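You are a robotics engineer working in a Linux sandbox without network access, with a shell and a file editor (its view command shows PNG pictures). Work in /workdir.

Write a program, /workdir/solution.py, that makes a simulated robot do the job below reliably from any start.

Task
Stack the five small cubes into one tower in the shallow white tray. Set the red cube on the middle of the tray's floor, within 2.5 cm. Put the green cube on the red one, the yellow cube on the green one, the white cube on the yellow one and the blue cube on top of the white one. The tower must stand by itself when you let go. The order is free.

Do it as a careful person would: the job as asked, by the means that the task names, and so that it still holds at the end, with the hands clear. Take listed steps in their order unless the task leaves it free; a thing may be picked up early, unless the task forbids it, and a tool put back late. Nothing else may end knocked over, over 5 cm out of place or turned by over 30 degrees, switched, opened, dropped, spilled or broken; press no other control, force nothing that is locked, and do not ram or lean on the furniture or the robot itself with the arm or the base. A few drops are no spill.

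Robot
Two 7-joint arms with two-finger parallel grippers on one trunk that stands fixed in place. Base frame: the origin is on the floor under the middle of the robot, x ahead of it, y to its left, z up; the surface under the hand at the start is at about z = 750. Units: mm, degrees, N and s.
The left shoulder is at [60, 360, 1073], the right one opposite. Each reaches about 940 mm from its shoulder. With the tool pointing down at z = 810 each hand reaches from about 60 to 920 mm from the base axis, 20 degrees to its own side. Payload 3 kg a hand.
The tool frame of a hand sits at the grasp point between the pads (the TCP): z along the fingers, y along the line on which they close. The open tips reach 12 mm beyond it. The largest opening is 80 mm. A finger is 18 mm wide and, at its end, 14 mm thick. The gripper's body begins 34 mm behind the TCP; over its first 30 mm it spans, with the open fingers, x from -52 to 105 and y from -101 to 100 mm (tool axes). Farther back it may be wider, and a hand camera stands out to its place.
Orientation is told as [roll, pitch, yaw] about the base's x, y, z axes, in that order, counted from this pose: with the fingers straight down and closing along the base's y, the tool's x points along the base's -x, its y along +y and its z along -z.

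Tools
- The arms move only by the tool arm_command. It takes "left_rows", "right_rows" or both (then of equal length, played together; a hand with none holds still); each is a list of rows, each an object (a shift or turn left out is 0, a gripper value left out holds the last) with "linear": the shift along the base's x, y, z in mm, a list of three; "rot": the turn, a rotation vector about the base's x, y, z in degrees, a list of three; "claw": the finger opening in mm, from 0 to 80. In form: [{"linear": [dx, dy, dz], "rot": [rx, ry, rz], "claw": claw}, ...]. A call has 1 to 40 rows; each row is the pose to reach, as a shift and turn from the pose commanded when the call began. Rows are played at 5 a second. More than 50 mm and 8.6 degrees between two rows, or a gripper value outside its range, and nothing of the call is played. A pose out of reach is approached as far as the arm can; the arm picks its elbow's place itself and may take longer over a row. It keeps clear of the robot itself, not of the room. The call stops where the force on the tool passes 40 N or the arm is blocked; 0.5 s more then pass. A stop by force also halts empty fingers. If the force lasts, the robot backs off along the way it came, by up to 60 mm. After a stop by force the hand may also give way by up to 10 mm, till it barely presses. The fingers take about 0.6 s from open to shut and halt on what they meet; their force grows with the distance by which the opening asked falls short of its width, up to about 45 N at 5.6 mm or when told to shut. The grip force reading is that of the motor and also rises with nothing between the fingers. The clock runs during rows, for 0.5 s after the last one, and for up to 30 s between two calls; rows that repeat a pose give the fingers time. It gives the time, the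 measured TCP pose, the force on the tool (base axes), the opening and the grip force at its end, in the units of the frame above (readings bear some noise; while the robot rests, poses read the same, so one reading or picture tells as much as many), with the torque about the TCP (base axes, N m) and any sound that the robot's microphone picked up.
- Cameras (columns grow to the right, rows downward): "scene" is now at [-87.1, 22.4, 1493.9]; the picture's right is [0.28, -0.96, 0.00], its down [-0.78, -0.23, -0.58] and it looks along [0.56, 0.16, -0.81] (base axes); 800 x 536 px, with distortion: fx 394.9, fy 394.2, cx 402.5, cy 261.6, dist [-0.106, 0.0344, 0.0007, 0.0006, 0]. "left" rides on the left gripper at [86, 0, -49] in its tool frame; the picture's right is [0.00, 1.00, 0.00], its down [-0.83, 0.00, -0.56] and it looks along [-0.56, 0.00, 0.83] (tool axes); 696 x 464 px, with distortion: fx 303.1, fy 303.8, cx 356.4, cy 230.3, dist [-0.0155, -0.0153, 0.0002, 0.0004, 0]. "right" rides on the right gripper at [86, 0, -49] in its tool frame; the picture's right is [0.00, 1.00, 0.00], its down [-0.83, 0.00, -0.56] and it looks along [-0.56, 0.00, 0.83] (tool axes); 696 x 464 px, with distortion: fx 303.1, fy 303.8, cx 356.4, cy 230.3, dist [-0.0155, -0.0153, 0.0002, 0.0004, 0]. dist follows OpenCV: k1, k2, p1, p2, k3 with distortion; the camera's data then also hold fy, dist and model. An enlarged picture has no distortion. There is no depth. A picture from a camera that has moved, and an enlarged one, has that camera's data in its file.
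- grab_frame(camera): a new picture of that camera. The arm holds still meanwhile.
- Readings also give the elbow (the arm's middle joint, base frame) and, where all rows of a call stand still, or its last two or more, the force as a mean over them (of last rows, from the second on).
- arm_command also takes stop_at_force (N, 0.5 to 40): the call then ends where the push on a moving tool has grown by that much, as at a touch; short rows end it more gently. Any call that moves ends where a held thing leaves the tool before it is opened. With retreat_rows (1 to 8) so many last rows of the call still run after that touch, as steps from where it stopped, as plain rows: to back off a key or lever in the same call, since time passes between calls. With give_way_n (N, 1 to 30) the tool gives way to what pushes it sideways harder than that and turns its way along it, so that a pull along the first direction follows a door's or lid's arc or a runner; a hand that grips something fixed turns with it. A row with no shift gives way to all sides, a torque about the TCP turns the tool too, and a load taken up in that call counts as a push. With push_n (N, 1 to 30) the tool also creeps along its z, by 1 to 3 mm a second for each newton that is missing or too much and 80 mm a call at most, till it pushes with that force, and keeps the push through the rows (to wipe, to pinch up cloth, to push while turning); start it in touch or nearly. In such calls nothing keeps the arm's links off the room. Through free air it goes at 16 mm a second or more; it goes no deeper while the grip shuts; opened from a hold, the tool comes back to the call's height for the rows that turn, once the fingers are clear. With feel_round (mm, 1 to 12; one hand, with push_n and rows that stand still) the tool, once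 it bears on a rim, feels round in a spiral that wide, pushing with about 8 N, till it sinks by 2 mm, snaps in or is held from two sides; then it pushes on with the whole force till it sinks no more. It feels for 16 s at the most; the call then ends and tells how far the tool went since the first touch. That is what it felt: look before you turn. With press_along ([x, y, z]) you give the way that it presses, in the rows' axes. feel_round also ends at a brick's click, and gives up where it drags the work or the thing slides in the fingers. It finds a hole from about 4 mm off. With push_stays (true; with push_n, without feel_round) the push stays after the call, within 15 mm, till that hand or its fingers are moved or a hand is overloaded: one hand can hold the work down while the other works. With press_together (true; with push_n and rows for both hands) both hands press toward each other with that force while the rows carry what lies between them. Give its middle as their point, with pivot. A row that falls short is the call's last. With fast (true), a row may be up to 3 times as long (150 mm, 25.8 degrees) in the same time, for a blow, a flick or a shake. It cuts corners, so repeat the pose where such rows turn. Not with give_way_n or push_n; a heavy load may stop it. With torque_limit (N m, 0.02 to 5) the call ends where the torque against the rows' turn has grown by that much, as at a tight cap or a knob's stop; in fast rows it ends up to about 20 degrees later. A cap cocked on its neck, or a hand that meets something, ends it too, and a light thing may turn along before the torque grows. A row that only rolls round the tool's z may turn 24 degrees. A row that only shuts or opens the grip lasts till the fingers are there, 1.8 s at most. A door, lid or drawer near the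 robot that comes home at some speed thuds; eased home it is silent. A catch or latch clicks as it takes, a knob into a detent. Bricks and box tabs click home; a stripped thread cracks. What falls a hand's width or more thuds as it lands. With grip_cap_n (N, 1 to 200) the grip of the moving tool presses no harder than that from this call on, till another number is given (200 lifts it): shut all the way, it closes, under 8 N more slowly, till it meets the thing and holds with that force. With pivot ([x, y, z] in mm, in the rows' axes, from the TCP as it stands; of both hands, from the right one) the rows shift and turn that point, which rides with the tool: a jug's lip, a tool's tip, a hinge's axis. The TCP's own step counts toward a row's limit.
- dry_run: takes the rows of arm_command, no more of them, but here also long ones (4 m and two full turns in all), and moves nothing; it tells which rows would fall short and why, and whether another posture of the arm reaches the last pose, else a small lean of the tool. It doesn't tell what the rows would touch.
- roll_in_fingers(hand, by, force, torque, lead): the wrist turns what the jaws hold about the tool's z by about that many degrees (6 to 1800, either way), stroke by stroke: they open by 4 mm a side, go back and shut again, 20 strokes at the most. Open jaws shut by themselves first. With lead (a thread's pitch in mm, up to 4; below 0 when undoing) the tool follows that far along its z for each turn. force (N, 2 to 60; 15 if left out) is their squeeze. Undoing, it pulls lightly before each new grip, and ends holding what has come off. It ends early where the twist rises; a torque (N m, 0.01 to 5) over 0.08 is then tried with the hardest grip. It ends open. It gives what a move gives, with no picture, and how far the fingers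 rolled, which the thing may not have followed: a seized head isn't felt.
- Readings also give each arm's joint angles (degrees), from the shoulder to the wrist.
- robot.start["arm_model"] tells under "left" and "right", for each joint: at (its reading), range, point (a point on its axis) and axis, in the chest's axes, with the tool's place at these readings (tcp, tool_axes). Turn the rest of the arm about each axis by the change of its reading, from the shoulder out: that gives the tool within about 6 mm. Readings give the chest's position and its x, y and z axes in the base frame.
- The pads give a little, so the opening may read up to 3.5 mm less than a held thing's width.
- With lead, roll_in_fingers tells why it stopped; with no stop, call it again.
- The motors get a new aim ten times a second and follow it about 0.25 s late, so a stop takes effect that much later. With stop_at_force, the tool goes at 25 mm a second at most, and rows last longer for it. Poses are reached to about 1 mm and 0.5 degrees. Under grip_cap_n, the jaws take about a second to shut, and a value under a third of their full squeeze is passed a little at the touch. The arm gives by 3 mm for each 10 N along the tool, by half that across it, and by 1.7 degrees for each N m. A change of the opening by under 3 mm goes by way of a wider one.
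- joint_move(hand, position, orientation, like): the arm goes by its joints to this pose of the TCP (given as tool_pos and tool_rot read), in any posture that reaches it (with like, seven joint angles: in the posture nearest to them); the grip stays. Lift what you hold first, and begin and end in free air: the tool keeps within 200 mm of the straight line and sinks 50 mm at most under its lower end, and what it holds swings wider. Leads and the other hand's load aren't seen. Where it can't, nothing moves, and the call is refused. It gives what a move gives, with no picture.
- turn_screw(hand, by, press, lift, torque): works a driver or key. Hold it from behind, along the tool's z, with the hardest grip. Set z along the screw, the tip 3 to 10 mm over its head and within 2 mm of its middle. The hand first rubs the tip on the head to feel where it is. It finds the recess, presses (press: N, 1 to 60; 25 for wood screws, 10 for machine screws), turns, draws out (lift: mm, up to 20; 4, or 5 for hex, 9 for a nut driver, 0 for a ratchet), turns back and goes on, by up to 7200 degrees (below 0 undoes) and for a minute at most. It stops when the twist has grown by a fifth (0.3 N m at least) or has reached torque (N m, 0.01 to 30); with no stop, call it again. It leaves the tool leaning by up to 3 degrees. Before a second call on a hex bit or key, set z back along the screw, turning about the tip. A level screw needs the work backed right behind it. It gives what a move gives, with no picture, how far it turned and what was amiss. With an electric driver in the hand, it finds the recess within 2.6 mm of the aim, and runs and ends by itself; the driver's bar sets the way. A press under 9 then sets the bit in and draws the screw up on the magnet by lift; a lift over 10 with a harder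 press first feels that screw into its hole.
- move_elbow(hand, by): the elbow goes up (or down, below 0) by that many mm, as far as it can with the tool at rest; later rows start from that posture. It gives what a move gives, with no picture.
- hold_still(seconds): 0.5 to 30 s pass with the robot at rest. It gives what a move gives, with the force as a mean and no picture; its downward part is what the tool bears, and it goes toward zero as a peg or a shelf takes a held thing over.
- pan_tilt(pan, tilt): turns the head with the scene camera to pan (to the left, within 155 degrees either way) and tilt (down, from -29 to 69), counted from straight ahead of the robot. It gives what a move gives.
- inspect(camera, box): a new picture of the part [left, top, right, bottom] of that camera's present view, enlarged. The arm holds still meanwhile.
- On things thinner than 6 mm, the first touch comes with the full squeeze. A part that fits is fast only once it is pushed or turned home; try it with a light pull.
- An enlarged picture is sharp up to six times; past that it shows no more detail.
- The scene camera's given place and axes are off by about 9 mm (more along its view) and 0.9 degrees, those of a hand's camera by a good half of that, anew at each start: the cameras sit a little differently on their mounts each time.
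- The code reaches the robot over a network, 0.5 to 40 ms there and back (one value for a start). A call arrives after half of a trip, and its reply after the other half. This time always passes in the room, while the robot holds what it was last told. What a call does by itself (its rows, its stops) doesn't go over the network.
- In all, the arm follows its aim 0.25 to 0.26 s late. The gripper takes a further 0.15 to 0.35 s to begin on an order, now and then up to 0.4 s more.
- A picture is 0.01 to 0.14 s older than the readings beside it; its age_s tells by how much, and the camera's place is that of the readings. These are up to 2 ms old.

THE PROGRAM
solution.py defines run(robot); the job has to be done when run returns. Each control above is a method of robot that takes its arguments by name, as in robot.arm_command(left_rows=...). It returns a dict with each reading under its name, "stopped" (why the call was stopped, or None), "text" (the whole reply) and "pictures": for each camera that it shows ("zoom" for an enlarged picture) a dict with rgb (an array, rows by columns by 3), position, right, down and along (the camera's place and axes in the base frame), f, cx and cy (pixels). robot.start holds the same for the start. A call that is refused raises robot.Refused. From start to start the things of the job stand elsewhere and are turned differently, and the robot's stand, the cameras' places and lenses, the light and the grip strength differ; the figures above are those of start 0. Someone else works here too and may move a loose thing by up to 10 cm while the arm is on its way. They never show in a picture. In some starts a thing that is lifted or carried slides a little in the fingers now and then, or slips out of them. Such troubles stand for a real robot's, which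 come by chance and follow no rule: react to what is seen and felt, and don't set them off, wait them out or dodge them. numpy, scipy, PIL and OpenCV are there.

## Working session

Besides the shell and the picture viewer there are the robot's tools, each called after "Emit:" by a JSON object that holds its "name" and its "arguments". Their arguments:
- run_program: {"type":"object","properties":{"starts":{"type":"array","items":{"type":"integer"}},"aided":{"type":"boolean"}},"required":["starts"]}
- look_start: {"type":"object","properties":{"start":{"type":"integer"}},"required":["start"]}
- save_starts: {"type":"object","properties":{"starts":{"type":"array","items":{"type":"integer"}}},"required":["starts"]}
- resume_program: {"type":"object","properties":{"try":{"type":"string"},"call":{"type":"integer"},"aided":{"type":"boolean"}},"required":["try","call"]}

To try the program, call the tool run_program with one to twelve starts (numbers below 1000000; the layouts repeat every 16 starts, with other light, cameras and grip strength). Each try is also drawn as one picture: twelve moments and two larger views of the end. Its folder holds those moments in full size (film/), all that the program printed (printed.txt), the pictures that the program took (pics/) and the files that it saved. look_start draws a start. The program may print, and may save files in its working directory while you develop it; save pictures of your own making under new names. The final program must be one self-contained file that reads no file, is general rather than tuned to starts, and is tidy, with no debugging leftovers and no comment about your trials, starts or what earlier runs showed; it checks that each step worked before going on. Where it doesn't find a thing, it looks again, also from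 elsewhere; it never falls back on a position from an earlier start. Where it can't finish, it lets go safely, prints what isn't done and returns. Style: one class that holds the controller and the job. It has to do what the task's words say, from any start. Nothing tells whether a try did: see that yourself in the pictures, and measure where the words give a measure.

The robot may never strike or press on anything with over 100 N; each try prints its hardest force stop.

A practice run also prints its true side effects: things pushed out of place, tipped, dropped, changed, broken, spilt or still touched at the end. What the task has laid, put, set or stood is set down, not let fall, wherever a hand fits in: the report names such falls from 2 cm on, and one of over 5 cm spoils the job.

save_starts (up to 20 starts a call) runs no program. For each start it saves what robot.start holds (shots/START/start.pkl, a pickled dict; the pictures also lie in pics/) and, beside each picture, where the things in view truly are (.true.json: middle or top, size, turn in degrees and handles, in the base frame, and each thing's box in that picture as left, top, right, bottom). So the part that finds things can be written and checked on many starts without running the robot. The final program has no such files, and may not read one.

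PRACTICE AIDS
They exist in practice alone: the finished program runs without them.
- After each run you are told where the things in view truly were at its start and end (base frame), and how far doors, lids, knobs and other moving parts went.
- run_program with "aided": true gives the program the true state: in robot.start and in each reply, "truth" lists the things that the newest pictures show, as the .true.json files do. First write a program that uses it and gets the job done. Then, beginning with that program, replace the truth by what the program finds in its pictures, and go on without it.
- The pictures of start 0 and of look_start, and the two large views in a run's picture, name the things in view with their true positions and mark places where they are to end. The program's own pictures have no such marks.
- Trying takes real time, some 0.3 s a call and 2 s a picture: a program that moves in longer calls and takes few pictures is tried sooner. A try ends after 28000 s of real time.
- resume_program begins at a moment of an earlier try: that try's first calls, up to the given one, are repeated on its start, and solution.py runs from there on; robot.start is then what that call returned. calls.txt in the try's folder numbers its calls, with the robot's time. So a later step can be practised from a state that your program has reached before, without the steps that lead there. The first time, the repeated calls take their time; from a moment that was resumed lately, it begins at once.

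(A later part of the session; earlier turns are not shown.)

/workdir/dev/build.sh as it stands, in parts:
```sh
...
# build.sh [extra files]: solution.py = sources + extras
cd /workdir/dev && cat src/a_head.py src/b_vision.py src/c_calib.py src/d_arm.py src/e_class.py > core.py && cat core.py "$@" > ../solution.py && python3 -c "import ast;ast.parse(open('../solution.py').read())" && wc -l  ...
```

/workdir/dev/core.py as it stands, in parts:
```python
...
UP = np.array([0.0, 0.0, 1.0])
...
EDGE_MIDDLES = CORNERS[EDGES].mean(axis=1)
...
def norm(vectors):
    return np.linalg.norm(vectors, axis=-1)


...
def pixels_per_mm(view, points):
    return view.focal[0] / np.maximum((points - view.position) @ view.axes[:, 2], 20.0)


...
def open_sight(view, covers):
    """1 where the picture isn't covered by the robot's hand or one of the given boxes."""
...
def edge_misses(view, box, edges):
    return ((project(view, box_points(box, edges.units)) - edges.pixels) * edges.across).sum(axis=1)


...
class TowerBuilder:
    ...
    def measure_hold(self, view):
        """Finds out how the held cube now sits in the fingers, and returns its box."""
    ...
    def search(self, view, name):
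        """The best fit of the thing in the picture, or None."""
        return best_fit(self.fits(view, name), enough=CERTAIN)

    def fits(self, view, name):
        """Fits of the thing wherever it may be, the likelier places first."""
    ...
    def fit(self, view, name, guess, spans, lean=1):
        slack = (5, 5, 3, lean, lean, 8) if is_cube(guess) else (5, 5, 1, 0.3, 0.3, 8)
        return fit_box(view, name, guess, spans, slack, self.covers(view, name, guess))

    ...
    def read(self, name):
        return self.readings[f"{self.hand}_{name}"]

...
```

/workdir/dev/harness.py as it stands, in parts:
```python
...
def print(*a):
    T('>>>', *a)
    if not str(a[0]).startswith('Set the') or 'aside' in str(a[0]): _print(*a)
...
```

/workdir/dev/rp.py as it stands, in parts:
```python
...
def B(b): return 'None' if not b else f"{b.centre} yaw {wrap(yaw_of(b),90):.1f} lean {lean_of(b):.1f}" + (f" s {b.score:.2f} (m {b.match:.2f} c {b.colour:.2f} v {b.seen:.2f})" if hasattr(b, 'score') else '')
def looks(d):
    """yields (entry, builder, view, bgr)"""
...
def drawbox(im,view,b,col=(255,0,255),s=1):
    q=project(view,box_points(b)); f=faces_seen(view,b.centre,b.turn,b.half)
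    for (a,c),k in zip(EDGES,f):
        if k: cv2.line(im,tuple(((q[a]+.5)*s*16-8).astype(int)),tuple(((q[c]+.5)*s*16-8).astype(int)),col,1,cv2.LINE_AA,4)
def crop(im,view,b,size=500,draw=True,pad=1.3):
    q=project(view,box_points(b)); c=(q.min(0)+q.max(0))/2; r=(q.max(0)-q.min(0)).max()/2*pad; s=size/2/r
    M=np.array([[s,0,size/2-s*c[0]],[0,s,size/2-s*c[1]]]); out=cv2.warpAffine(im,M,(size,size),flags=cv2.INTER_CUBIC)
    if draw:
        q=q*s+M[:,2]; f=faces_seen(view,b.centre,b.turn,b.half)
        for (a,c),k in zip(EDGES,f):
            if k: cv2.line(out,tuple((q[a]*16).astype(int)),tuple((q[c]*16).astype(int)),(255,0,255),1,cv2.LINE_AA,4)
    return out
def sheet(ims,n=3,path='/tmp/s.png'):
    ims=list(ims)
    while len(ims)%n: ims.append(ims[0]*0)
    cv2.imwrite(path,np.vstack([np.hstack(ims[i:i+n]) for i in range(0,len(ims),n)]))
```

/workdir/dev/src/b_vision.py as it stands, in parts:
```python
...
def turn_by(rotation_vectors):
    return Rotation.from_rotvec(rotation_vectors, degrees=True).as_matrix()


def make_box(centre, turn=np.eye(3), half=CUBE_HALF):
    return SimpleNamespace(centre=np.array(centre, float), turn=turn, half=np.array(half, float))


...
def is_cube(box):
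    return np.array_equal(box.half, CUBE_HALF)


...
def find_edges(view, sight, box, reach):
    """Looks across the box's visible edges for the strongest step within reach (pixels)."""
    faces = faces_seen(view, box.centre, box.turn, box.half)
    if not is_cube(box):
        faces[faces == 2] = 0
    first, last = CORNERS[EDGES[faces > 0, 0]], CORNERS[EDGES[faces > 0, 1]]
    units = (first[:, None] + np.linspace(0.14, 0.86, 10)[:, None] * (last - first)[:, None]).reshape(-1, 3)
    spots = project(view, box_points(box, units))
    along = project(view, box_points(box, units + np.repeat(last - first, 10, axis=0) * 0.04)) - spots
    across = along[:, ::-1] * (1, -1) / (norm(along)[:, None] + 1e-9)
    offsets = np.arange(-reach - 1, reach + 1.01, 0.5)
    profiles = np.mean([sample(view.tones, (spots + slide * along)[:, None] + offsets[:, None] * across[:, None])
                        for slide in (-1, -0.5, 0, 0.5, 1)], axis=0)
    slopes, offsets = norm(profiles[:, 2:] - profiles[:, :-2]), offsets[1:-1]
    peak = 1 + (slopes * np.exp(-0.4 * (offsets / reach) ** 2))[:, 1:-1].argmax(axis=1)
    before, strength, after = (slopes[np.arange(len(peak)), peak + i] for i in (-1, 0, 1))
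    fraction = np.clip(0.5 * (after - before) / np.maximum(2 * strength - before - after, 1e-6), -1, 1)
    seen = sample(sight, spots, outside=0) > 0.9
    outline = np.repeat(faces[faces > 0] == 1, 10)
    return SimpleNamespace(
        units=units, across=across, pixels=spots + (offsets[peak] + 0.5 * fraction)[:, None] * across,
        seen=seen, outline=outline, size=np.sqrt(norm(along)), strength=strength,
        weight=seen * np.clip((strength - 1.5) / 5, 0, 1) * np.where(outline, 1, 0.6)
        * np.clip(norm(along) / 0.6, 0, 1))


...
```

```bash
cd /workdir/runs/016_start13 && sed -n '/FAULT/,$p' trace.txt | grep -v 'refit\|^  #\|note\|regrasp' | cut -c1-330; cd ..; echo; grep -h ' n1 ' 01[2-6]*/trace.txt | grep -o ' o [34][0-9]\.[0-9]' | sort | uniq -c
```

```text
!!! FAULT ('slipat', 'red', 10, 20)
    TRUTH after drop [('small c', [609.0, -79.0, 774.0], 1, 0), ('small c', [780.0, -100.0, 770.0], 20, 0), ('small c', [703.0, -300.0, 770.0], -20, 0), ('small c', [625.0, 273.0, 770.0], -31, 0), ('small b', [850.0, 161.0, 772.0], -23, 0), ('cube tr', [600.0, -100.0, 760.0], 0, 0)]
>>> Looking again: the red cube slipped out of the fingers
find red
    search red [610.4 -80.1 771.1] yaw 2.1 lean 0.6 s 1.00 (m 1.00 c 1.00 v 1.00) 0.4s
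    search red [609.6 -78.8 772.2] yaw 1.4 lean 0.6 s 1.00 (m 1.00 c 1.00 v 1.00) 0.6s
find blue
find white
    STOCK [('blue', [851.0, 162.0, 772.0], -22, 1), ('green', [784.0, -100.0, 768.0], 21, 0), ('tray', [600.0, -100.0, 761.0], 1, 0), ('white', [625.0, 273.0, 769.0], -31, 1), ('yellow', [706.0, -302.0, 769.0], -19, 1), ('red', [610.0, -79.0, 772.0], 1, 1)] standing 0
grasp red right [609.6 -78.8 776.2   1.4   0.5] open 54 cost 11 direct True set() stretch 535
    search red [609.3 -78.7 773.4] yaw 1.6 lean 0.7 s 1.00 (m 1.00 c 1.00 v 1.00) 0.0s
stack 0
    hold [599.8 -98.9 878.1] yaw 0.7 lean 0.7 s 1.00 (m 1.00 c 0.98 v 1.00) [-0.1  0.7  3.3] 0.7
    search tray [601.7 -99.5 761.5] yaw 0.4 lean 0.0 s 0.69 (m 0.69 c 1.00 v 0.82) 0.4s
    hold [ 602.5 -101.1  774.1] yaw 0.7 lean 0.2 s 1.00 (m 1.00 c 0.98 v 1.00) [-0.1  0.8  3.5] 0.6
>>> Set the red cube on the tray
find red
grasp green right [784.  -99.6 772.4  20.8   0.4] open 72 cost 5 direct True set() stretch 687
    search green [780.1 -99.4 768.6] yaw 20.3 lean 0.4 s 1.00 (m 1.00 c 1.00 v 1.00) 0.0s
stack 1
    hold [602.6 -98.7 876.5] yaw 1.2 lean 0.9 s 1.00 (m 1.00 c 1.00 v 1.00) [0.8 0.8 2.8] 0.5
    search red [ 602.6 -101.4  773. ] yaw 0.9 lean 0.4 s 1.00 (m 1.00 c 1.00 v 1.00) 0.0s
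    hold [ 602.6 -101.3  814.3] yaw 0.8 lean 0.6 s 1.00 (m 1.00 c 1.00 v 1.00) [1.1 0.7 2.8] 0.6
>>> Set the green cube on the red one
find green
grasp yellow right [ 706.2 -302.3  772.7  -19.2    0.7] open 72 cost 4 direct True set() stretch 567
    search yellow [ 703.4 -299.6  769.8] yaw -19.9 lean 0.2 s 0.98 (m 0.98 c 1.00 v 1.00) 0.0s
stack 2
!!! FAULT ('slipat', 'yellow', 0, 0)
    TRUTH after drop [('small c', [602.0, -102.0, 774.0], 1, 0), ('small c', [603.0, -99.0, 814.0], 0, 0), ('small c', [604.0, -102.0, 854.0], 0, 0), ('small c', [625.0, 273.0, 770.0], -31, 0), ('small b', [850.0, 161.0, 772.0], -23, 0), ('cube tr', [600.0, -100.0, 760.0], 0, 0)]
>>> Looking again: the yellow cube slipped out of the fingers
find yellow
    search yellow [ 604.6 -101.4  852.6] yaw 0.7 lean 0.6 s 0.95 (m 0.95 c 0.99 v 1.00) 0.9s
find green
find blue
    search blue [847.1 159.4 775.4] yaw -23.4 lean 1.8 s 0.71 (m 0.71 c 0.93 v 1.00) 3.0s
    STOCK [('blue', [847.0, 159.0, 775.0], -23, 2), ('tray', [600.0, -101.0, 762.0], 0, 0), ('white', [624.0, 275.0, 769.0], -31, 0), ('red', [603.0, -101.0, 773.0], 1, 0), ('green', [604.0, -100.0, 811.0], 1, 1), ('yellow', [605.0, -101.0, 853.0], 1, 1)] standing 3
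grasp white left [623.7 274.9 772.8 -31.1   0.2] open 72 cost 3 direct True set() stretch 491
    search white [624.5 273.8 769.8] yaw -31.1 lean 0.5 s 1.00 (m 1.00 c 1.00 v 1.00) 0.0s
stack 3
!!! FAULT ('slipat', 'white', 0, -45)
    TRUTH after drop [('small c', [602.0, -102.0, 774.0], 0, 0), ('small c', [602.0, -99.0, 814.0], 0, 0), ('small c', [604.0, -102.0, 854.0], 0, 0), ('small c', [594.0, -142.0, 774.0], 1, 0), ('small b', [850.0, 161.0, 772.0], -23, 0), ('cube tr', [600.0, -100.0, 760.0], 0, 0)]
>>> Looking again: the white cube slipped out of the fingers
find white
    search white [530.7 -39.  929.4] yaw 0.4 lean 2.0 s 0.64 (m 0.64 c 0.85 v 1.00) 2.6s
    search white [ 598.3 -144.1  773.9] yaw -0.7 lean 8.1 s 0.72 (m 0.72 c 1.00 v 0.60) 3.0s
    search white [ 565.7 -139.5  769.4] yaw 1.4 lean 0.3 s 0.63 (m 0.63 c 0.99 v 0.67) 2.9s
    search white [ 618.  -150.9  788.8] yaw -9.6 lean 36.3 s 0.75 (m 0.75 c 1.00 v 0.80) 2.8s
    search white [592.9 -28.4 896. ] yaw 0.5 lean 0.2 s 0.67 (m 0.67 c 0.77 v 0.96) 3.0s
    search white [ 600.1 -145.8  782.3] yaw -6.9 lean 29.8 s 0.72 (m 0.72 c 1.00 v 0.58) 2.9s
    search white [ 634.5 -142.9  770.2] yaw -0.1 lean 0.2 s 0.81 (m 0.81 c 1.00 v 0.60) 2.9s
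    search white [ 530.4 -102.5  896. ] yaw 0.6 lean 0.3 s 0.72 (m 0.79 c 0.64 v 1.00) 3.0s
    search white [563.6 -43.3 776.8] yaw 1.6 lean 4.9 s 0.54 (m 0.54 c 1.00 v 1.00) 2.8s
    search white [ 594.2 -141.   773.7] yaw 0.6 lean 0.5 s 0.79 (m 0.79 c 1.00 v 0.81) 3.0s
find blue
    search blue [848.6 160.1 773.1] yaw -23.0 lean 0.7 s 0.81 (m 0.81 c 0.95 v 1.00) 3.0s
    STOCK [('blue', [849.0, 160.0, 773.0], -23, 1), ('tray', [600.0, -99.0, 762.0], 0, 0), ('red', [603.0, -101.0, 773.0], 1, 0), ('green', [604.0, -100.0, 811.0], 1, 1), ('yellow', [605.0, -102.0, 852.0], 1, 1), ('white', [594.0, -141.0, 774.0], 1, 0)] standing 3
grasp white right [ 594.2 -141.   777.7   90.6   -0.4] open 54 cost 635 direct True {'green', 'yellow'} stretch 498
grasp yellow right [ 605.1 -102.1  855.8    1.     0.5] open 72 cost 103 direct False set() stretch 514
    search yellow [ 604.4 -101.2  853.6] yaw 0.5 lean 0.3 s 1.00 (m 1.00 c 1.00 v 1.00) 0.0s
set_aside
>>> Set the yellow cube aside
find yellow
grasp white right [ 594.2 -141.   777.7   90.6   -0.4] open 54 cost 435 direct False {'green'} stretch 498
grasp green right [ 604.2 -100.5  815.2    0.7    0.4] open 72 cost 106 direct False set() stretch 516
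    search green [602.9 -98.6 813.1] yaw -0.0 lean 0.3 s 1.00 (m 1.00 c 1.00 v 1.00) 0.0s
set_aside
>>> Set the green cube aside
find green
grasp white right [ 594.2 -141.   777.7   90.6   -0.4] open 54 cost 124 direct False set() stretch 498
    search white [ 594.3 -140.9  773.9] yaw 0.6 lean 0.8 s 0.96 (m 0.96 c 1.00 v 1.00) 0.0s
set_aside
>>> Set the white cube aside
find white
grasp green left [471.3  41.3 772.2 -45.7   0.3] open 72 cost 3 direct True set() stretch 441
    search green [470.1  39.9 769.1] yaw 44.4 lean 0.4 s 1.00 (m 1.00 c 1.00 v 1.00) 0.0s
stack 1
    hold [ 601.7 -102.5  878. ] yaw 0.7 lean 0.4 s 1.00 (m 1.00 c 1.00 v 0.63) [1.1 0.  2. ] -0.1
    search red [ 601.6 -101.4  773.1] yaw 0.6 lean 0.7 s 1.00 (m 1.00 c 1.00 v 1.00) 0.0s
    hold [ 601.2 -100.6  814. ] yaw 0.8 lean 0.7 s 1.00 (m 1.00 c 1.00 v 0.63) [1.8 0.3 2.1] -0.1
>>> Set the green cube on the red one
find green
grasp yellow right [ 469.2 -240.1  773.5   17.4    0.1] open 72 cost 0 direct True set() stretch 350
    search yellow [ 469.2 -240.   769.2] yaw 16.9 lean 0.6 s 0.95 (m 0.95 c 1.00 v 1.00) 0.1s
stack 2
    hold [ 604.2 -100.2  884. ] yaw 1.8 lean 0.6 s 1.00 (m 1.00 c 0.89 v 1.00) [-0.3  0.6  3.4] 0.4
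    search green [ 602.9 -100.4  812.8] yaw 1.5 lean 0.4 s 1.00 (m 1.00 c 1.00 v 0.71) 0.0s
    hold [602.  -99.1 854.3] yaw 1.2 lean 0.2 s 1.00 (m 1.00 c 0.90 v 1.00) [0.3 0.9 3.3] 0.4
>>> Set the yellow cube on the green one
find yellow
grasp white left [587.1  99.5 775.1 -48.9   0.6] open 72 cost 3 direct True set() stretch 506
    search white [587.8 100.3 769.7] yaw 41.3 lean 0.5 s 1.00 (m 1.00 c 1.00 v 1.00) 0.0s
stack 3
    hold [ 601.5 -101.4  924.5] yaw 0.8 lean 1.1 s 1.00 (m 1.00 c 1.00 v 0.64) [-0.7 -0.1  3.5] -0.8
    search yellow [ 601.8 -100.   853.5] yaw 1.6 lean 0.3 s 1.00 (m 1.00 c 1.00 v 0.74) 0.0s
    hold [601.9 -99.6 894.2] yaw 1.3 lean 0.3 s 1.00 (m 1.00 c 1.00 v 0.64) [-1.  -0.2  3.5] -0.8
>>> Set the white cube on the yellow one
find white
    STOCK [('blue', [849.0, 160.0, 773.0], -23, 1), ('tray', [600.0, -99.0, 762.0], 0, 0), ('red', [602.0, -101.0, 773.0], 1, 1), ('green', [603.0, -100.0, 813.0], 2, 0), ('yellow', [602.0, -100.0, 854.0], 2, 0), ('white', [601.0, -100.0, 894.0], 2, 0)] standing 4
grasp blue left [848.6 160.1 778.1 -23.   10.6] open 72 cost 17 direct True set() stretch 698
    search blue [849.6 161.7 771.7] yaw -22.9 lean 0.4 s 0.96 (m 0.96 c 1.00 v 1.00) 0.0s
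!!! FAULT ('movedlate', 'blue', 25, 25, 0)
>>> Looking again: the hand met something on its way down to the blue cube
find white
find blue
    search blue [850.3 161.  772.2] yaw -22.8 lean 0.4 s 0.96 (m 0.96 c 1.00 v 1.00) 0.5s
    STOCK [('blue', [850.0, 161.0, 772.0], -23, 0), ('tray', [600.0, -100.0, 762.0], 0, 0), ('red', [602.0, -101.0, 773.0], 1, 1), ('green', [603.0, -100.0, 813.0], 2, 0), ('yellow', [602.0, -100.0, 854.0], 2, 0), ('white', [601.0, -100.0, 894.0], 2, 1)] standing 4
grasp blue left [850.3 161.  777.2 -22.8   9.6] open 72 cost 17 direct True set() stretch 702
    search blue [849.5 161.6 771.6] yaw -22.8 lean 0.4 s 0.98 (m 0.98 c 1.00 v 1.00) 0.0s
stack 4
    hold [600.5 -99.3 963.4] yaw 1.6 lean 0.3 s 1.00 (m 1.00 c 0.99 v 0.72) [0.5 0.4 5.7] 10.0
    search white [599.9 -99.3 893.8] yaw 1.3 lean 0.2 s 1.00 (m 1.00 c 1.00 v 0.81) 0.0s
    hold [600.2 -99.3 934. ] yaw 0.9 lean 0.3 s 1.00 (m 1.00 c 1.00 v 0.73) [0.6 0.4 5.7] 10.4
>>> Set the blue cube on the white one
find blue
    STOCK [('tray', [600.0, -99.0, 762.0], 1, 0), ('red', [602.0, -101.0, 773.0], 1, 1), ('green', [603.0, -100.0, 813.0], 2, 0), ('yellow', [602.0, -100.0, 854.0], 2, 0), ('white', [600.0, -99.0, 894.0], 1, 0), ('blue', [603.0, -101.0, 932.0], 2, 1)] standing 5
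>>> The tower stands: red, green, yellow, white, blue
cpu 71.749016154

      3  o 39.1
      1  o 39.2
     10  o 39.3
     13  o 39.4
     17  o 39.5
     20  o 39.6
     19  o 39.7
      4  o 39.8
      4  o 39.9
      1  o 40.7
      1  o 41.3
      1  o 41.8
      1  o 42.0
```

```bash
cd /workdir/runs; grep -h 'search tray' 01[246]*/trace.txt | cut -c1-120; grep -B8 -A3 ' o 40.7\| o 41.3' 01[2-6]*/trace.txt | grep -v refit | cut -c1-170 | head -50
```

```text
    search tray [ 602.4 -150.6  761.8] yaw -0.2 lean 0.1 s 0.69 (m 0.69 c 1.00 v 0.82) 0.7s
    search tray [ 599.5 -149.6  761.5] yaw -0.1 lean 0.0 s 0.94 (m 0.94 c 0.99 v 0.81) 0.1s
    search tray [ 599.8 -149.5  761.1] yaw 0.2 lean 0.0 s 0.93 (m 0.93 c 0.99 v 0.81) 0.1s
    search tray [ 500.5 -100.6  761.8] yaw 0.1 lean 0.0 s 0.70 (m 0.70 c 0.98 v 0.81) 0.7s
    search tray [451.7 -49.5 760.9] yaw 0.0 lean 0.1 s 0.74 (m 0.74 c 0.98 v 1.00) 0.6s
    search tray [ 651.2 -100.3  761.4] yaw -0.2 lean 0.0 s 0.69 (m 0.69 c 0.99 v 0.82) 0.7s
    search tray [599.6 -99.8 761.5] yaw -0.5 lean 0.1 s 0.92 (m 0.92 c 1.00 v 1.00) 0.1s
    search tray [550.9 -99.9 761.3] yaw -0.1 lean 0.0 s 0.87 (m 0.87 c 0.99 v 0.81) 0.4s
    search tray [651.3 -99.8 761.3] yaw -0.2 lean 0.1 s 0.85 (m 0.85 c 0.99 v 1.00) 0.1s
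    search tray [ 550.1 -101.8  761.8] yaw 0.6 lean 0.0 s 0.70 (m 0.70 c 0.99 v 0.81) 0.5s
    search tray [ 601.9 -100.3  762.4] yaw -0.2 lean 0.0 s 0.69 (m 0.69 c 0.99 v 0.82) 0.4s
    search tray [599.6 -49.7 761.6] yaw 0.1 lean 0.0 s 0.86 (m 0.86 c 0.98 v 0.82) 0.4s
    search tray [ 600.8 -101.   761.6] yaw 0.0 lean 0.1 s 0.95 (m 0.95 c 0.99 v 0.81) 0.1s
    search tray [601.7 -99.5 761.5] yaw 0.4 lean 0.0 s 0.69 (m 0.69 c 1.00 v 0.82) 0.4s
    search tray [551.  -48.6 761.7] yaw 0.0 lean 0.1 s 1.00 (m 1.00 c 1.00 v 0.59) 0.8s
    search tray [551.7 -48.7 762.1] yaw 0.1 lean 0.1 s 0.69 (m 0.69 c 0.99 v 0.82) 0.6s
    search tray [ 500.1 -101.7  761.4] yaw -0.4 lean 0.0 s 0.71 (m 0.71 c 1.00 v 0.83) 0.6s
013_start10/trace.txt-  #16 t21 r n3 [897.7 -92.3 778.6 163.1 -48. ] err [0. 0. 0.] F [-0.3 -0.1 -0.2] o 39.9 g 34.4  
013_start10/trace.txt-  #17 t22 r n1 [898.7 -92.6 779.  162.7 -47.9] err [ 1.  -0.3  0.4] F [ 0.1 -0.7  0. ] o 79.6 g 0.1  
013_start10/trace.txt-  #18 t24 r n5 [899.  -93.5 833.3 162.8 -48. ] err [ 0.3 -0.9 -1.7] F [-0.1  0.1  0.6] o 79.6 g 0.0  
013_start10/trace.txt-  #19 t26 r n8 [ 697.4 -191.9  879.   162.7  -48.1] err [-0.8 -0.1  0.2] F [ 1.4  0.1 -0.1] o 79.6 g 0.0  
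013_start10/trace.txt->>>   opening 39.9 39.9 cube [903.0, -94.0, 770.0] -16.0 off the pads by 1.0
013_start10/trace.txt->>> skew 20 [899.  -94.3 778.8 184.  -48. ] 703 [903.0, -94.0, 770.0] -16.0
013_start10/trace.txt-  #21 t28 r n8 [899.6 -93.7 839.3 184.5 -48. ] err [0.6 0.6 0.5] F [ 0.4 -0.2  1.1] o 79.6 g 0.1  
013_start10/trace.txt-  #22 t31 r n15 [899.  -93.9 778.4 184.  -48. ] err [-0.   0.4 -0.4] F [-0.7  0.7  0.2] o 79.6 g 0.1 {'stop_at_force': 5} 
013_start10/trace.txt:  #23 t33 r n1 [898.8 -93.7 778.8 184.  -48. ] err [-0.2  0.2  0.4] F [ 0.3 -0.8 -0.3] o 40.7 g 34.4  
013_start10/trace.txt-  #25 t36 r n3 [898.8 -93.7 778.8 184.  -48. ] err [0. 0. 0.] F [-0.1 -0.8  0. ] o 40.6 g 34.1  
013_start10/trace.txt-  #26 t37 r n1 [898.8 -93.7 778.8 184.  -48. ] err [0. 0. 0.] F [ 0.2  1.3 -0.9] o 79.5 g 0.1  
013_start10/trace.txt-  #27 t38 r n5 [899.1 -93.6 835.2 184.  -48. ] err [0.3 0.1 0.2] F [0.4 0.5 0.3] o 79.5 g 0.0  
--
014_start500010/trace.txt-    search green [902.2 -92.9 769.4] yaw -29.3 lean 0.3 s 1.00 (m 1.00 c 1.00 v 1.00) 0.1s
014_start500010/trace.txt-    note green [902.2 -92.9 769.4] yaw -29.3 lean 0.3 s 1.00 (m 1.00 c 1.00 v 1.00)
014_start500010/trace.txt- regrasp green right [890.4 -95.5 777.4 162.7 -40.3] open 80 cost 208 direct False set() stretch 711
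014_start500010/trace.txt-  #63 t116 r n4 [891.1 -95.4 837.1 162.7 -40.7] err [ 0.7  0.1 -0.7] F [-0.4  0.3 -0.5] o 79.8 g 0.1  
014_start500010/trace.txt-  #64 t119 r n14 [889.9 -94.9 777.5 162.5 -39.9] err [-0.5  0.6  0.1] F [0.2 0.5 0.8] o 79.8 g 0.1 {'stop_at_force': 5} 
014_start500010/trace.txt-  #65 look right
014_start500010/trace.txt:  #66 t121 r n1 [889.8 -94.9 777.4 162.5 -39.9] err [-0.1  0.  -0.1] F [ 0.4 -0.7  1. ] o 41.3 g 20.8  
014_start500010/trace.txt-set_aside
014_start500010/trace.txt:  #67 t122 r n5 [889.8 -95.3 836.5 162.5 -39.8] err [ 0.  -0.4  1.5] F [-0.1  0.7 -0.8] o 41.3 g 20.7  
014_start500010/trace.txt-  #68 t126 r n18 [583.1 152.2 837.6 224.4 -40.5] err [ 0.5 -0.5 -1.5] F [-0.3  1.  -0.4] o 41.4 g 20.2  
014_start500010/trace.txt-  #69 t130 r n13 [582.1 152.4 785.4 224.4 -39.9] err [-0.5 -0.3  0.4] F [0.2 0.2 0.2] o 41.6 g 20.6 {'stop_at_force': 5} 
014_start500010/trace.txt-  #70 t132 r n20 [581.6 153.2 777.3 224.4 -39.9] err [-0.5  0.8  9.3] F [-0.6  0.5  0.3] o 41.6 g 20.7 {'stop_at_force': 3} ["stopped in row 11 
```

```bash
cd /workdir/dev && cat > t20.py <<'EOF'
from rp import *
ims=[]
for d in sorted(glob.glob('/workdir/runs/01[46]*')):
    for e,l in looks(d):
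        if e['hold'] and e['hold']['colour']=='red':
            j,v,bgr=l(); v.hidden.append(j.measure_hold(v)); b=j.search(v,'tray'); print(d[-12:],e['n'],B(b))
            if b.score<0.87 and len(ims)<6:
                im=bgr.copy(); s=open_sight(v,[]); im[s<.5]//=2; drawbox(im,v,b)
                ed=b.edges; m=np.abs(edge_misses(v,b,ed))
                for p,mm,sn in zip(ed.pixels,m,ed.seen):
                    if sn: cv2.circle(im,tuple(p.round().astype(int)),3,(0,255,0) if mm<4*max(.8,.5*pixels_per_mm(v,b.centre)) else (0,0,255),-1)
                ims.append(im)
            break
sheet(ims,2)
EOF
python3 t20.py
```

```text
_start123457 34 [599.6 -99.8 761.5] yaw -0.5 lean 0.1 s 0.92 (m 0.92 c 1.00 v 1.00)
4_start31416 33 [550.9 -99.9 761.3] yaw -0.1 lean 0.0 s 0.87 (m 0.87 c 0.99 v 0.81)
_start500010 34 [651.3 -99.8 761.3] yaw -0.2 lean 0.1 s 0.85 (m 0.85 c 0.99 v 1.00)
_start777778 35 [ 550.1 -101.8  761.8] yaw 0.6 lean 0.0 s 0.70 (m 0.70 c 0.99 v 0.81)
_start864203 32 [ 601.9 -100.3  762.4] yaw -0.2 lean 0.0 s 0.69 (m 0.69 c 0.99 v 0.82)
4_start90005 32 [599.6 -49.7 761.6] yaw 0.1 lean 0.0 s 0.86 (m 0.86 c 0.98 v 0.82)
/016_start12 55 [ 600.8 -101.   761.6] yaw 0.0 lean 0.1 s 0.95 (m 0.95 c 0.99 v 0.81)
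/016_start13 57 [601.7 -99.5 761.5] yaw 0.4 lean 0.0 s 0.69 (m 0.69 c 1.00 v 0.82)
/016_start14 32 [551.  -48.6 761.7] yaw 0.0 lean 0.1 s 1.00 (m 1.00 c 1.00 v 0.59)
/016_start15 32 [ 500.1 -101.7  761.4] yaw -0.4 lean 0.0 s 0.71 (m 0.71 c 1.00 v 0.83)
```

View /tmp/s.png

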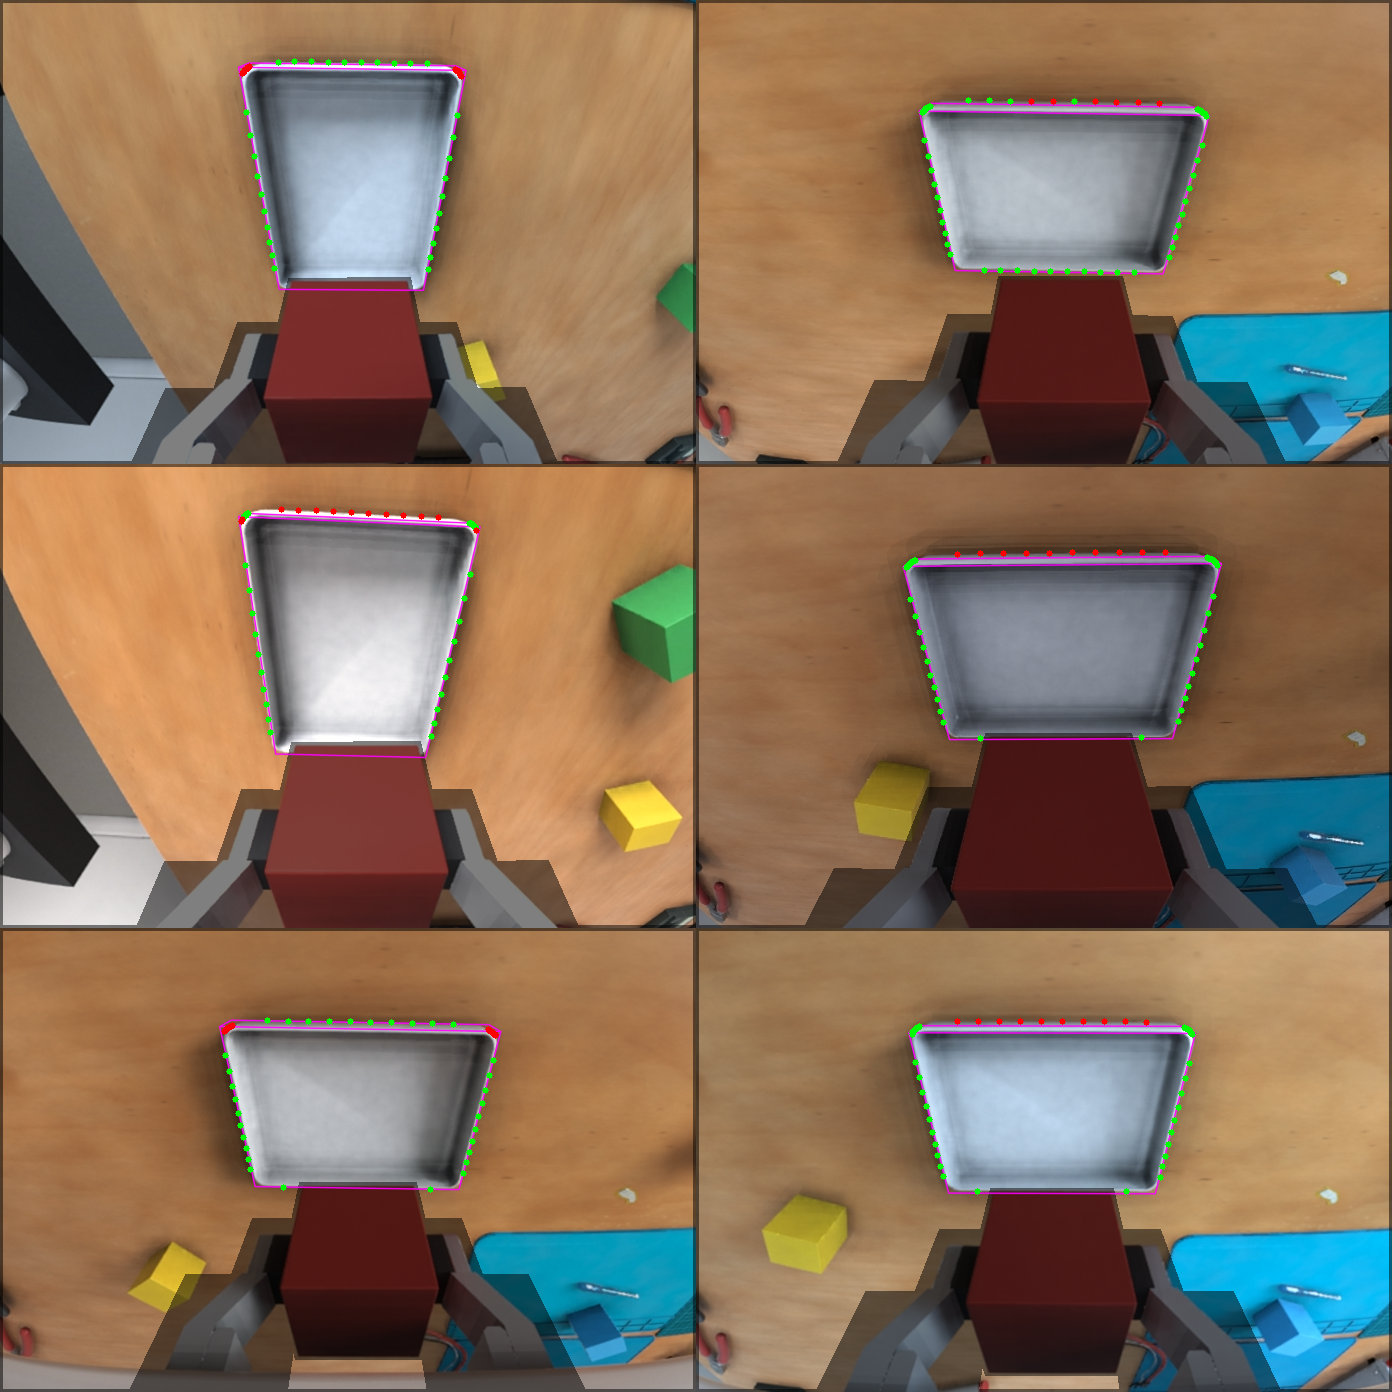

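```bash
cd /workdir/dev && python3 - <<'EOF'
import re
p='src/b_vision.py'; s=open(p).read()
s=s.replace("""    if not is_cube(box):
        faces[faces == 2] = 0
""","""    if not is_cube(box):
        faces[(faces == 2) | (EDGE_MIDDLES[:, 2] == 0)] = 0   # the tray is hollow and has round corners
""")
open(p,'w').write(s)
EOF
python3 t20.py; cat > t21.py <<'EOF'
from rp import *
ims=[]
for d,lo,hi,c,yaw in (('016_start13',118,160,(594,-142,774),1),('016_start14',95,140,(576,-12,774),-10)):
    for e,l in looks(d):
        if lo<e['n']<hi and not e['hold']:
            j,v,bgr=l(); t=make_box(c,turn_by(yaw*UP))
            if j.things['white'].centre[2]<900 and 'white' not in j.unsure and e['n']<134: continue
            b=j.fit(v,'white',t,(0,0,0,0,0,0)); print(d,e['n'],B(b))
            ims.append(crop(bgr,v,t,330,draw=False,pad=2.6))
sheet(ims[:16],4)
EOF
python3 t21.py
```

```text
_start123457 34 [597.9 -99.8 762.2] yaw -0.1 lean 0.1 s 1.00 (m 1.00 c 0.99 v 1.00)
4_start31416 33 [550.9 -99.3 761.7] yaw -0.1 lean 0.1 s 1.00 (m 1.00 c 0.99 v 0.79)
_start500010 34 [649.5 -99.8 762.1] yaw -0.1 lean 0.1 s 1.00 (m 1.00 c 0.99 v 1.00)
_start777778 35 [550.  -99.8 761.9] yaw 0.2 lean 0.0 s 1.00 (m 1.00 c 0.99 v 0.79)
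_start864203 32 [ 599.9 -100.3  762.8] yaw -0.2 lean 0.0 s 1.00 (m 1.00 c 0.99 v 0.80)
4_start90005 32 [599.7 -49.7 761.8] yaw 0.1 lean 0.1 s 1.00 (m 1.00 c 0.98 v 0.79)
/016_start12 55 [600.9 -99.8 761.6] yaw -0.0 lean 0.2 s 1.00 (m 1.00 c 0.99 v 0.79)
/016_start13 57 [599.5 -99.6 762. ] yaw 0.2 lean 0.0 s 1.00 (m 1.00 c 1.00 v 0.79)
/016_start14 32 [551.  -48.6 761.7] yaw 0.0 lean 0.1 s 1.00 (m 1.00 c 1.00 v 0.59)
/016_start15 32 [500.2 -99.4 761.6] yaw -0.2 lean 0.0 s 1.00 (m 1.00 c 1.00 v 0.81)
016_start13 121 [ 595.6 -143.1  771.4] yaw 2.0 lean 1.2 s 0.43 (m 0.43 c 0.76 v 1.00)
016_start13 123 [ 595.2 -142.6  774.1] yaw -2.4 lean 0.7 s 0.68 (m 0.68 c 1.00 v 0.59)
016_start13 125 [ 593.9 -141.9  773.7] yaw 1.4 lean 1.0 s 0.67 (m 1.00 c 1.00 v 0.37)
016_start13 127 [ 593.6 -141.4  774.8] yaw 0.8 lean 0.1 s 0.82 (m 0.82 c 1.00 v 0.80)
016_start13 129 [ 593.9 -142.4  773.7] yaw 0.7 lean 0.1 s 0.60 (m 1.00 c 1.00 v 0.33)
016_start13 131 [ 595.2 -142.2  773.1] yaw 1.8 lean 0.9 s 0.65 (m 0.65 c 1.00 v 0.58)
016_start13 133 [ 594. -142.  774.] yaw 1.0 lean 0.0 s 0.00 (m 0.00 c 0.00 v 0.00)
016_start13 135 [ 593.1 -141.2  775.1] yaw 0.6 lean 0.5 s 0.72 (m 0.72 c 1.00 v 0.81)
016_start13 137 [ 594.7 -142.2  773.7] yaw 2.0 lean 0.8 s 0.40 (m 0.52 c 1.00 v 0.43)
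016_start13 142 [ 594.2 -141.   773.7] yaw 0.6 lean 0.5 s 0.79 (m 0.79 c 1.00 v 0.81)
016_start13 144 [ 594. -142.  774.] yaw 1.0 lean 0.0 s 0.00 (m 0.00 c 0.00 v 0.00)
016_start13 147 [ 594.6 -141.9  772.9] yaw 1.7 lean 0.4 s 0.78 (m 0.78 c 1.00 v 0.73)
016_start13 151 [ 594.8 -142.   773.7] yaw 1.2 lean 0.7 s 0.76 (m 0.76 c 1.00 v 0.67)
016_start14 98 [575.7 -10.9 773.5] yaw -10.4 lean 0.1 s 1.00 (m 1.00 c 1.00 v 1.00)
016_start14 100 [577.  -10.7 773.1] yaw -9.8 lean 0.5 s 1.00 (m 1.00 c 1.00 v 0.69)
016_start14 134 [575.3 -12.  773.7] yaw -10.2 lean 0.3 s 0.95 (m 0.95 c 1.00 v 0.75)
016_start14 138 [575.4 -12.3 773.7] yaw -10.1 lean 0.3 s 0.86 (m 1.00 c 1.00 v 0.47)Traceback (most recent call last):
  File "/workdir/dev/t20.py", line 14, in <module>
    sheet(ims,2)
    ~~~~~^^^^^^^
  File "/workdir/dev/rp.py", line 36, in sheet
    cv2.imwrite(path,np.vstack([np.hstack(ims[i:i+n]) for i in range(0,len(ims),n)]))
                     ~~~~~~~~~^^^^^^^^^^^^^^^^^^^^^^^^^^^^^^^^^^^^^^^^^^^^^^^^^^^^^^
    return _nx.concatenate(arrs, 0, dtype=dtype, casting=casting)
           ~~~~~~~~~~~~~~~^^^^^^^^^^^^^^^^^^^^^^^^^^^^^^^^^^^^^^^
ValueError: need at least one array to concatenate
```

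View /tmp/s.png

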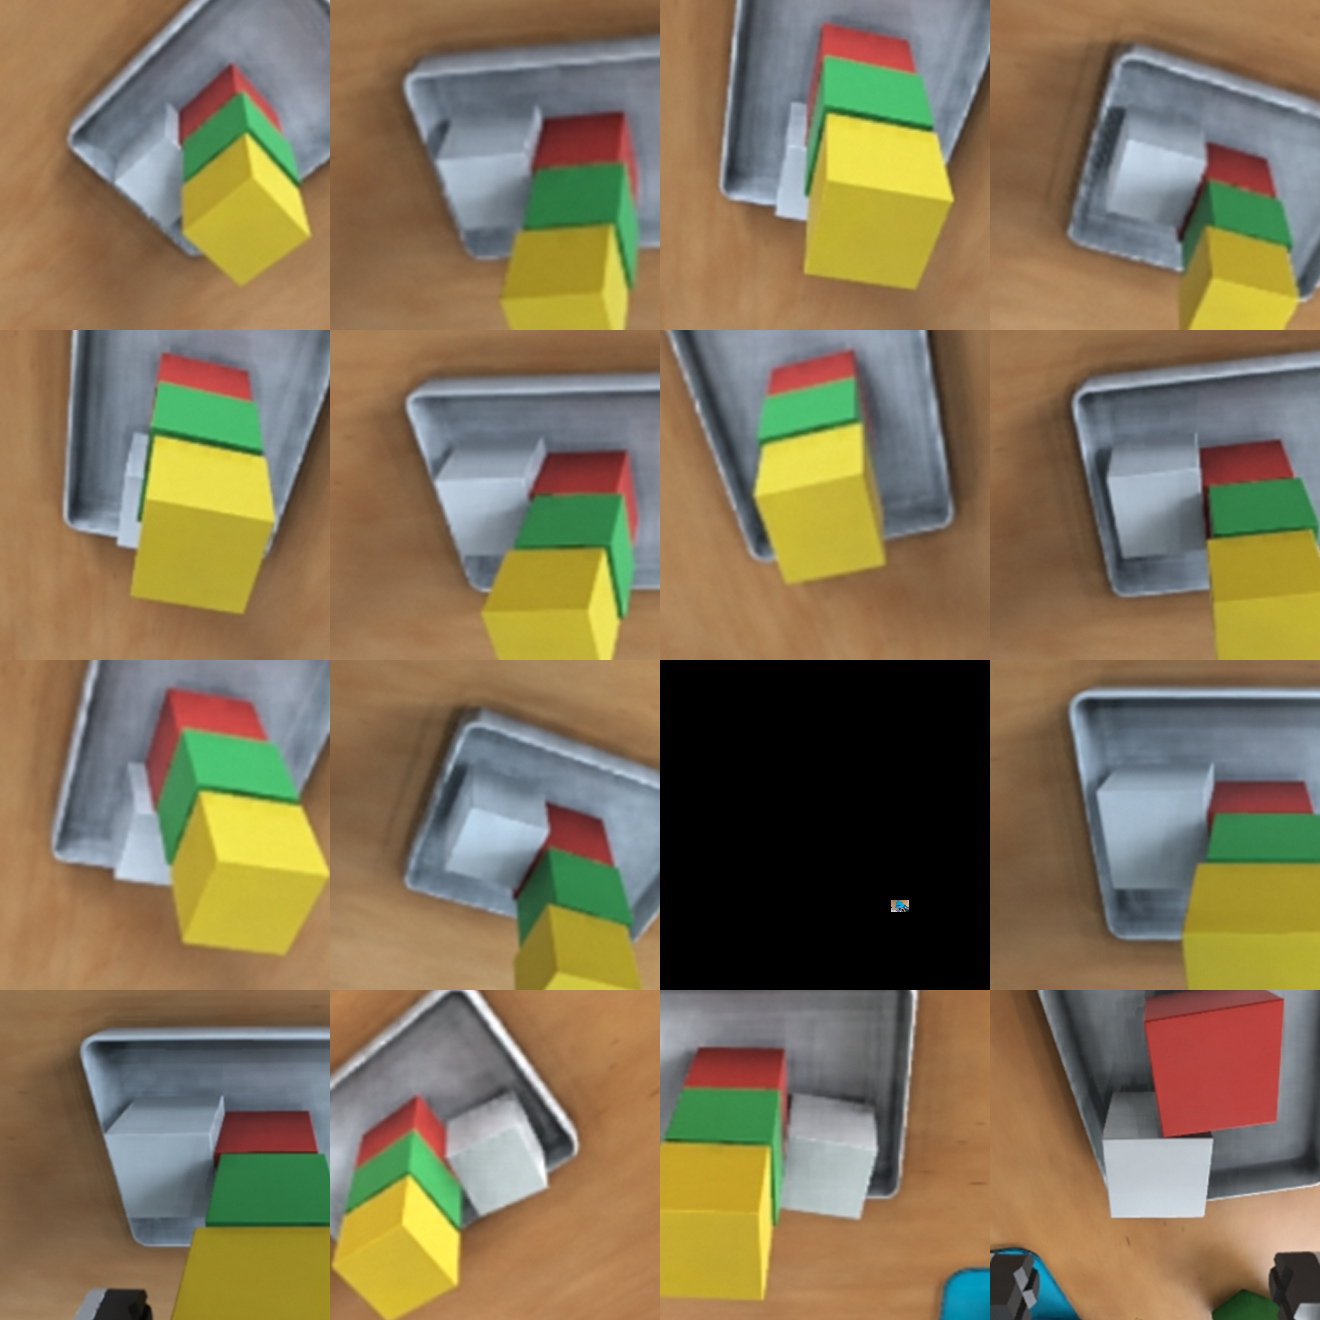

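```bash
cd /workdir/dev && cat > t22.py <<'EOF'
from rp import *
V=[]
for e,l in looks('016_start13'):
    if e['n'] in (121,123,125,127,129,131,135,137,142,147,151):
        j,v,bgr=l(); j.unsure={'white'}; V.append((e['n'],j,v))
j0=V[2][1]
for n,j,v in V:
    j.things=dict(j0.things)
    bs=sorted(j.fits(v,'white'),key=lambda b:-b.score)
    for b in bs[:3]:
        if b.score<.5: continue
        row=[]
        for m,_,w in V:
            r=j.fit(w,'white',b,(5,5,0,0,0,5)); row.append(r.score if norm(r.centre-b.centre)<6 else -r.score)
        print(n,'T' if norm(b.centre-(594,-142,774))<6 else '.',B(b)[:52].ljust(52),' '.join(f'{100*x:4.0f}' for x in row))
EOF
python3 t22.py
```

```text
121 . [530.7 -39.  929.4] yaw 0.4 lean 2.0 s 0.64 (m 0.64    66   -9   -0   -0   -2  -15   -0  -16   -2    0    0
121 T [ 596.5 -144.2  769.2] yaw 1.6 lean 1.1 s 0.59 (m 0.   59   70   67   82   60   70   67   42   81   78   69
121 . [ 565.7 -144.3  772.8] yaw 3.0 lean 0.2 s 0.55 (m 0.   53   52  -63   40  -59   53   46  -53  -41   46   57
123 T [ 598.3 -144.1  773.9] yaw -0.7 lean 8.1 s 0.72 (m 0   80   72   46   69   42   55   63   41   66   79   41
123 . [ 599.2 -145.   769.2] yaw -2.1 lean 0.9 s 0.70 (m 0   63   70   67  -82   60   70   67   40  -79  -78   69
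123 . [576.  -51.  817.4] yaw -0.2 lean 0.6 s 0.68 (m 0.68  -60   69  -59  -22  -55  -62  -15   17   -3  -16  -28
125 . [ 565.7 -139.5  769.4] yaw 1.4 lean 0.3 s 0.63 (m 0.  -54   54   63   41   66   56   41   56   37   46   56
125 . [ 565.5 -139.3  769.7] yaw 1.7 lean 0.1 s 0.62 (m 0.   53  -54   64   41   60   54   45   52   35   48   56
125 . [ 566.  -136.5  773.4] yaw 1.3 lean 0.3 s 0.62 (m 0.  -55  -54   63  -45   61  -54   40   55  -44   47   59
127 . [ 618.  -150.9  788.8] yaw -9.6 lean 36.3 s 0.75 (m   -44  -51    0   77    0  -57  -56    3  -42   51  -30
127 . [ 565.9 -160.9  852.7] yaw -1.6 lean 0.8 s 0.73 (m 0   -7   -0    0   72   -0   -2  -24    0  -42   -8   -2
127 . [ 594.4 -154.8  773.8] yaw -2.0 lean 0.4 s 0.70 (m 0  -61  -69  -67   70  -60  -38  -42  -46   57  -73  -46
129 . [592.9 -28.4 896. ] yaw 0.5 lean 0.2 s 0.67 (m 0.67   -10    0  -47   -1   69    0   -0  -13    0   -0   -3
129 . [ 566.8 -133.9  779.6] yaw -2.9 lean 14.4 s 0.63 (m   -51  -45   56  -44   66  -56  -55   43   31  -41  -48
129 . [ 566.6 -141.   769. ] yaw 1.2 lean 0.5 s 0.61 (m 0.   53   52   63   43   62   54   44   52  -34  -48  -48
131 . [ 600.1 -145.8  782.3] yaw -6.9 lean 29.8 s 0.72 (m   -76   58   39   47   40   71  -36  -35   35   48   57
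131 . [ 597.5 -144.2  769.5] yaw 1.1 lean 1.0 s 0.70 (m 0.   62   70   67   83   60   71   67   40   81   78   69
131 . [524.4 -44.  892.9] yaw 0.3 lean 0.3 s 0.69 (m 0.69   -41  -38   -0   -0   -0   69   -2   22   -0    0    0Traceback (most recent call last):
  File "/workdir/dev/t22.py", line 14, in <module>
    r=j.fit(w,'white',b,(5,5,0,0,0,5)); row.append(r.score if norm(r.centre-b.centre)<6 else -r.score)
  File "<string>", line 909, in fit
  File "<string>", line 314, in fit_box
  File "<string>", line 300, in best_fit
  File "<string>", line 314, in <genexpr>
  File "<string>", line 324, in pull_onto_edges
  File "<string>", line 278, in find_edges
  File "<string>", line 186, in sample
ValueError: cannot reshape array of size 0 into shape (0,newaxis,2)
```

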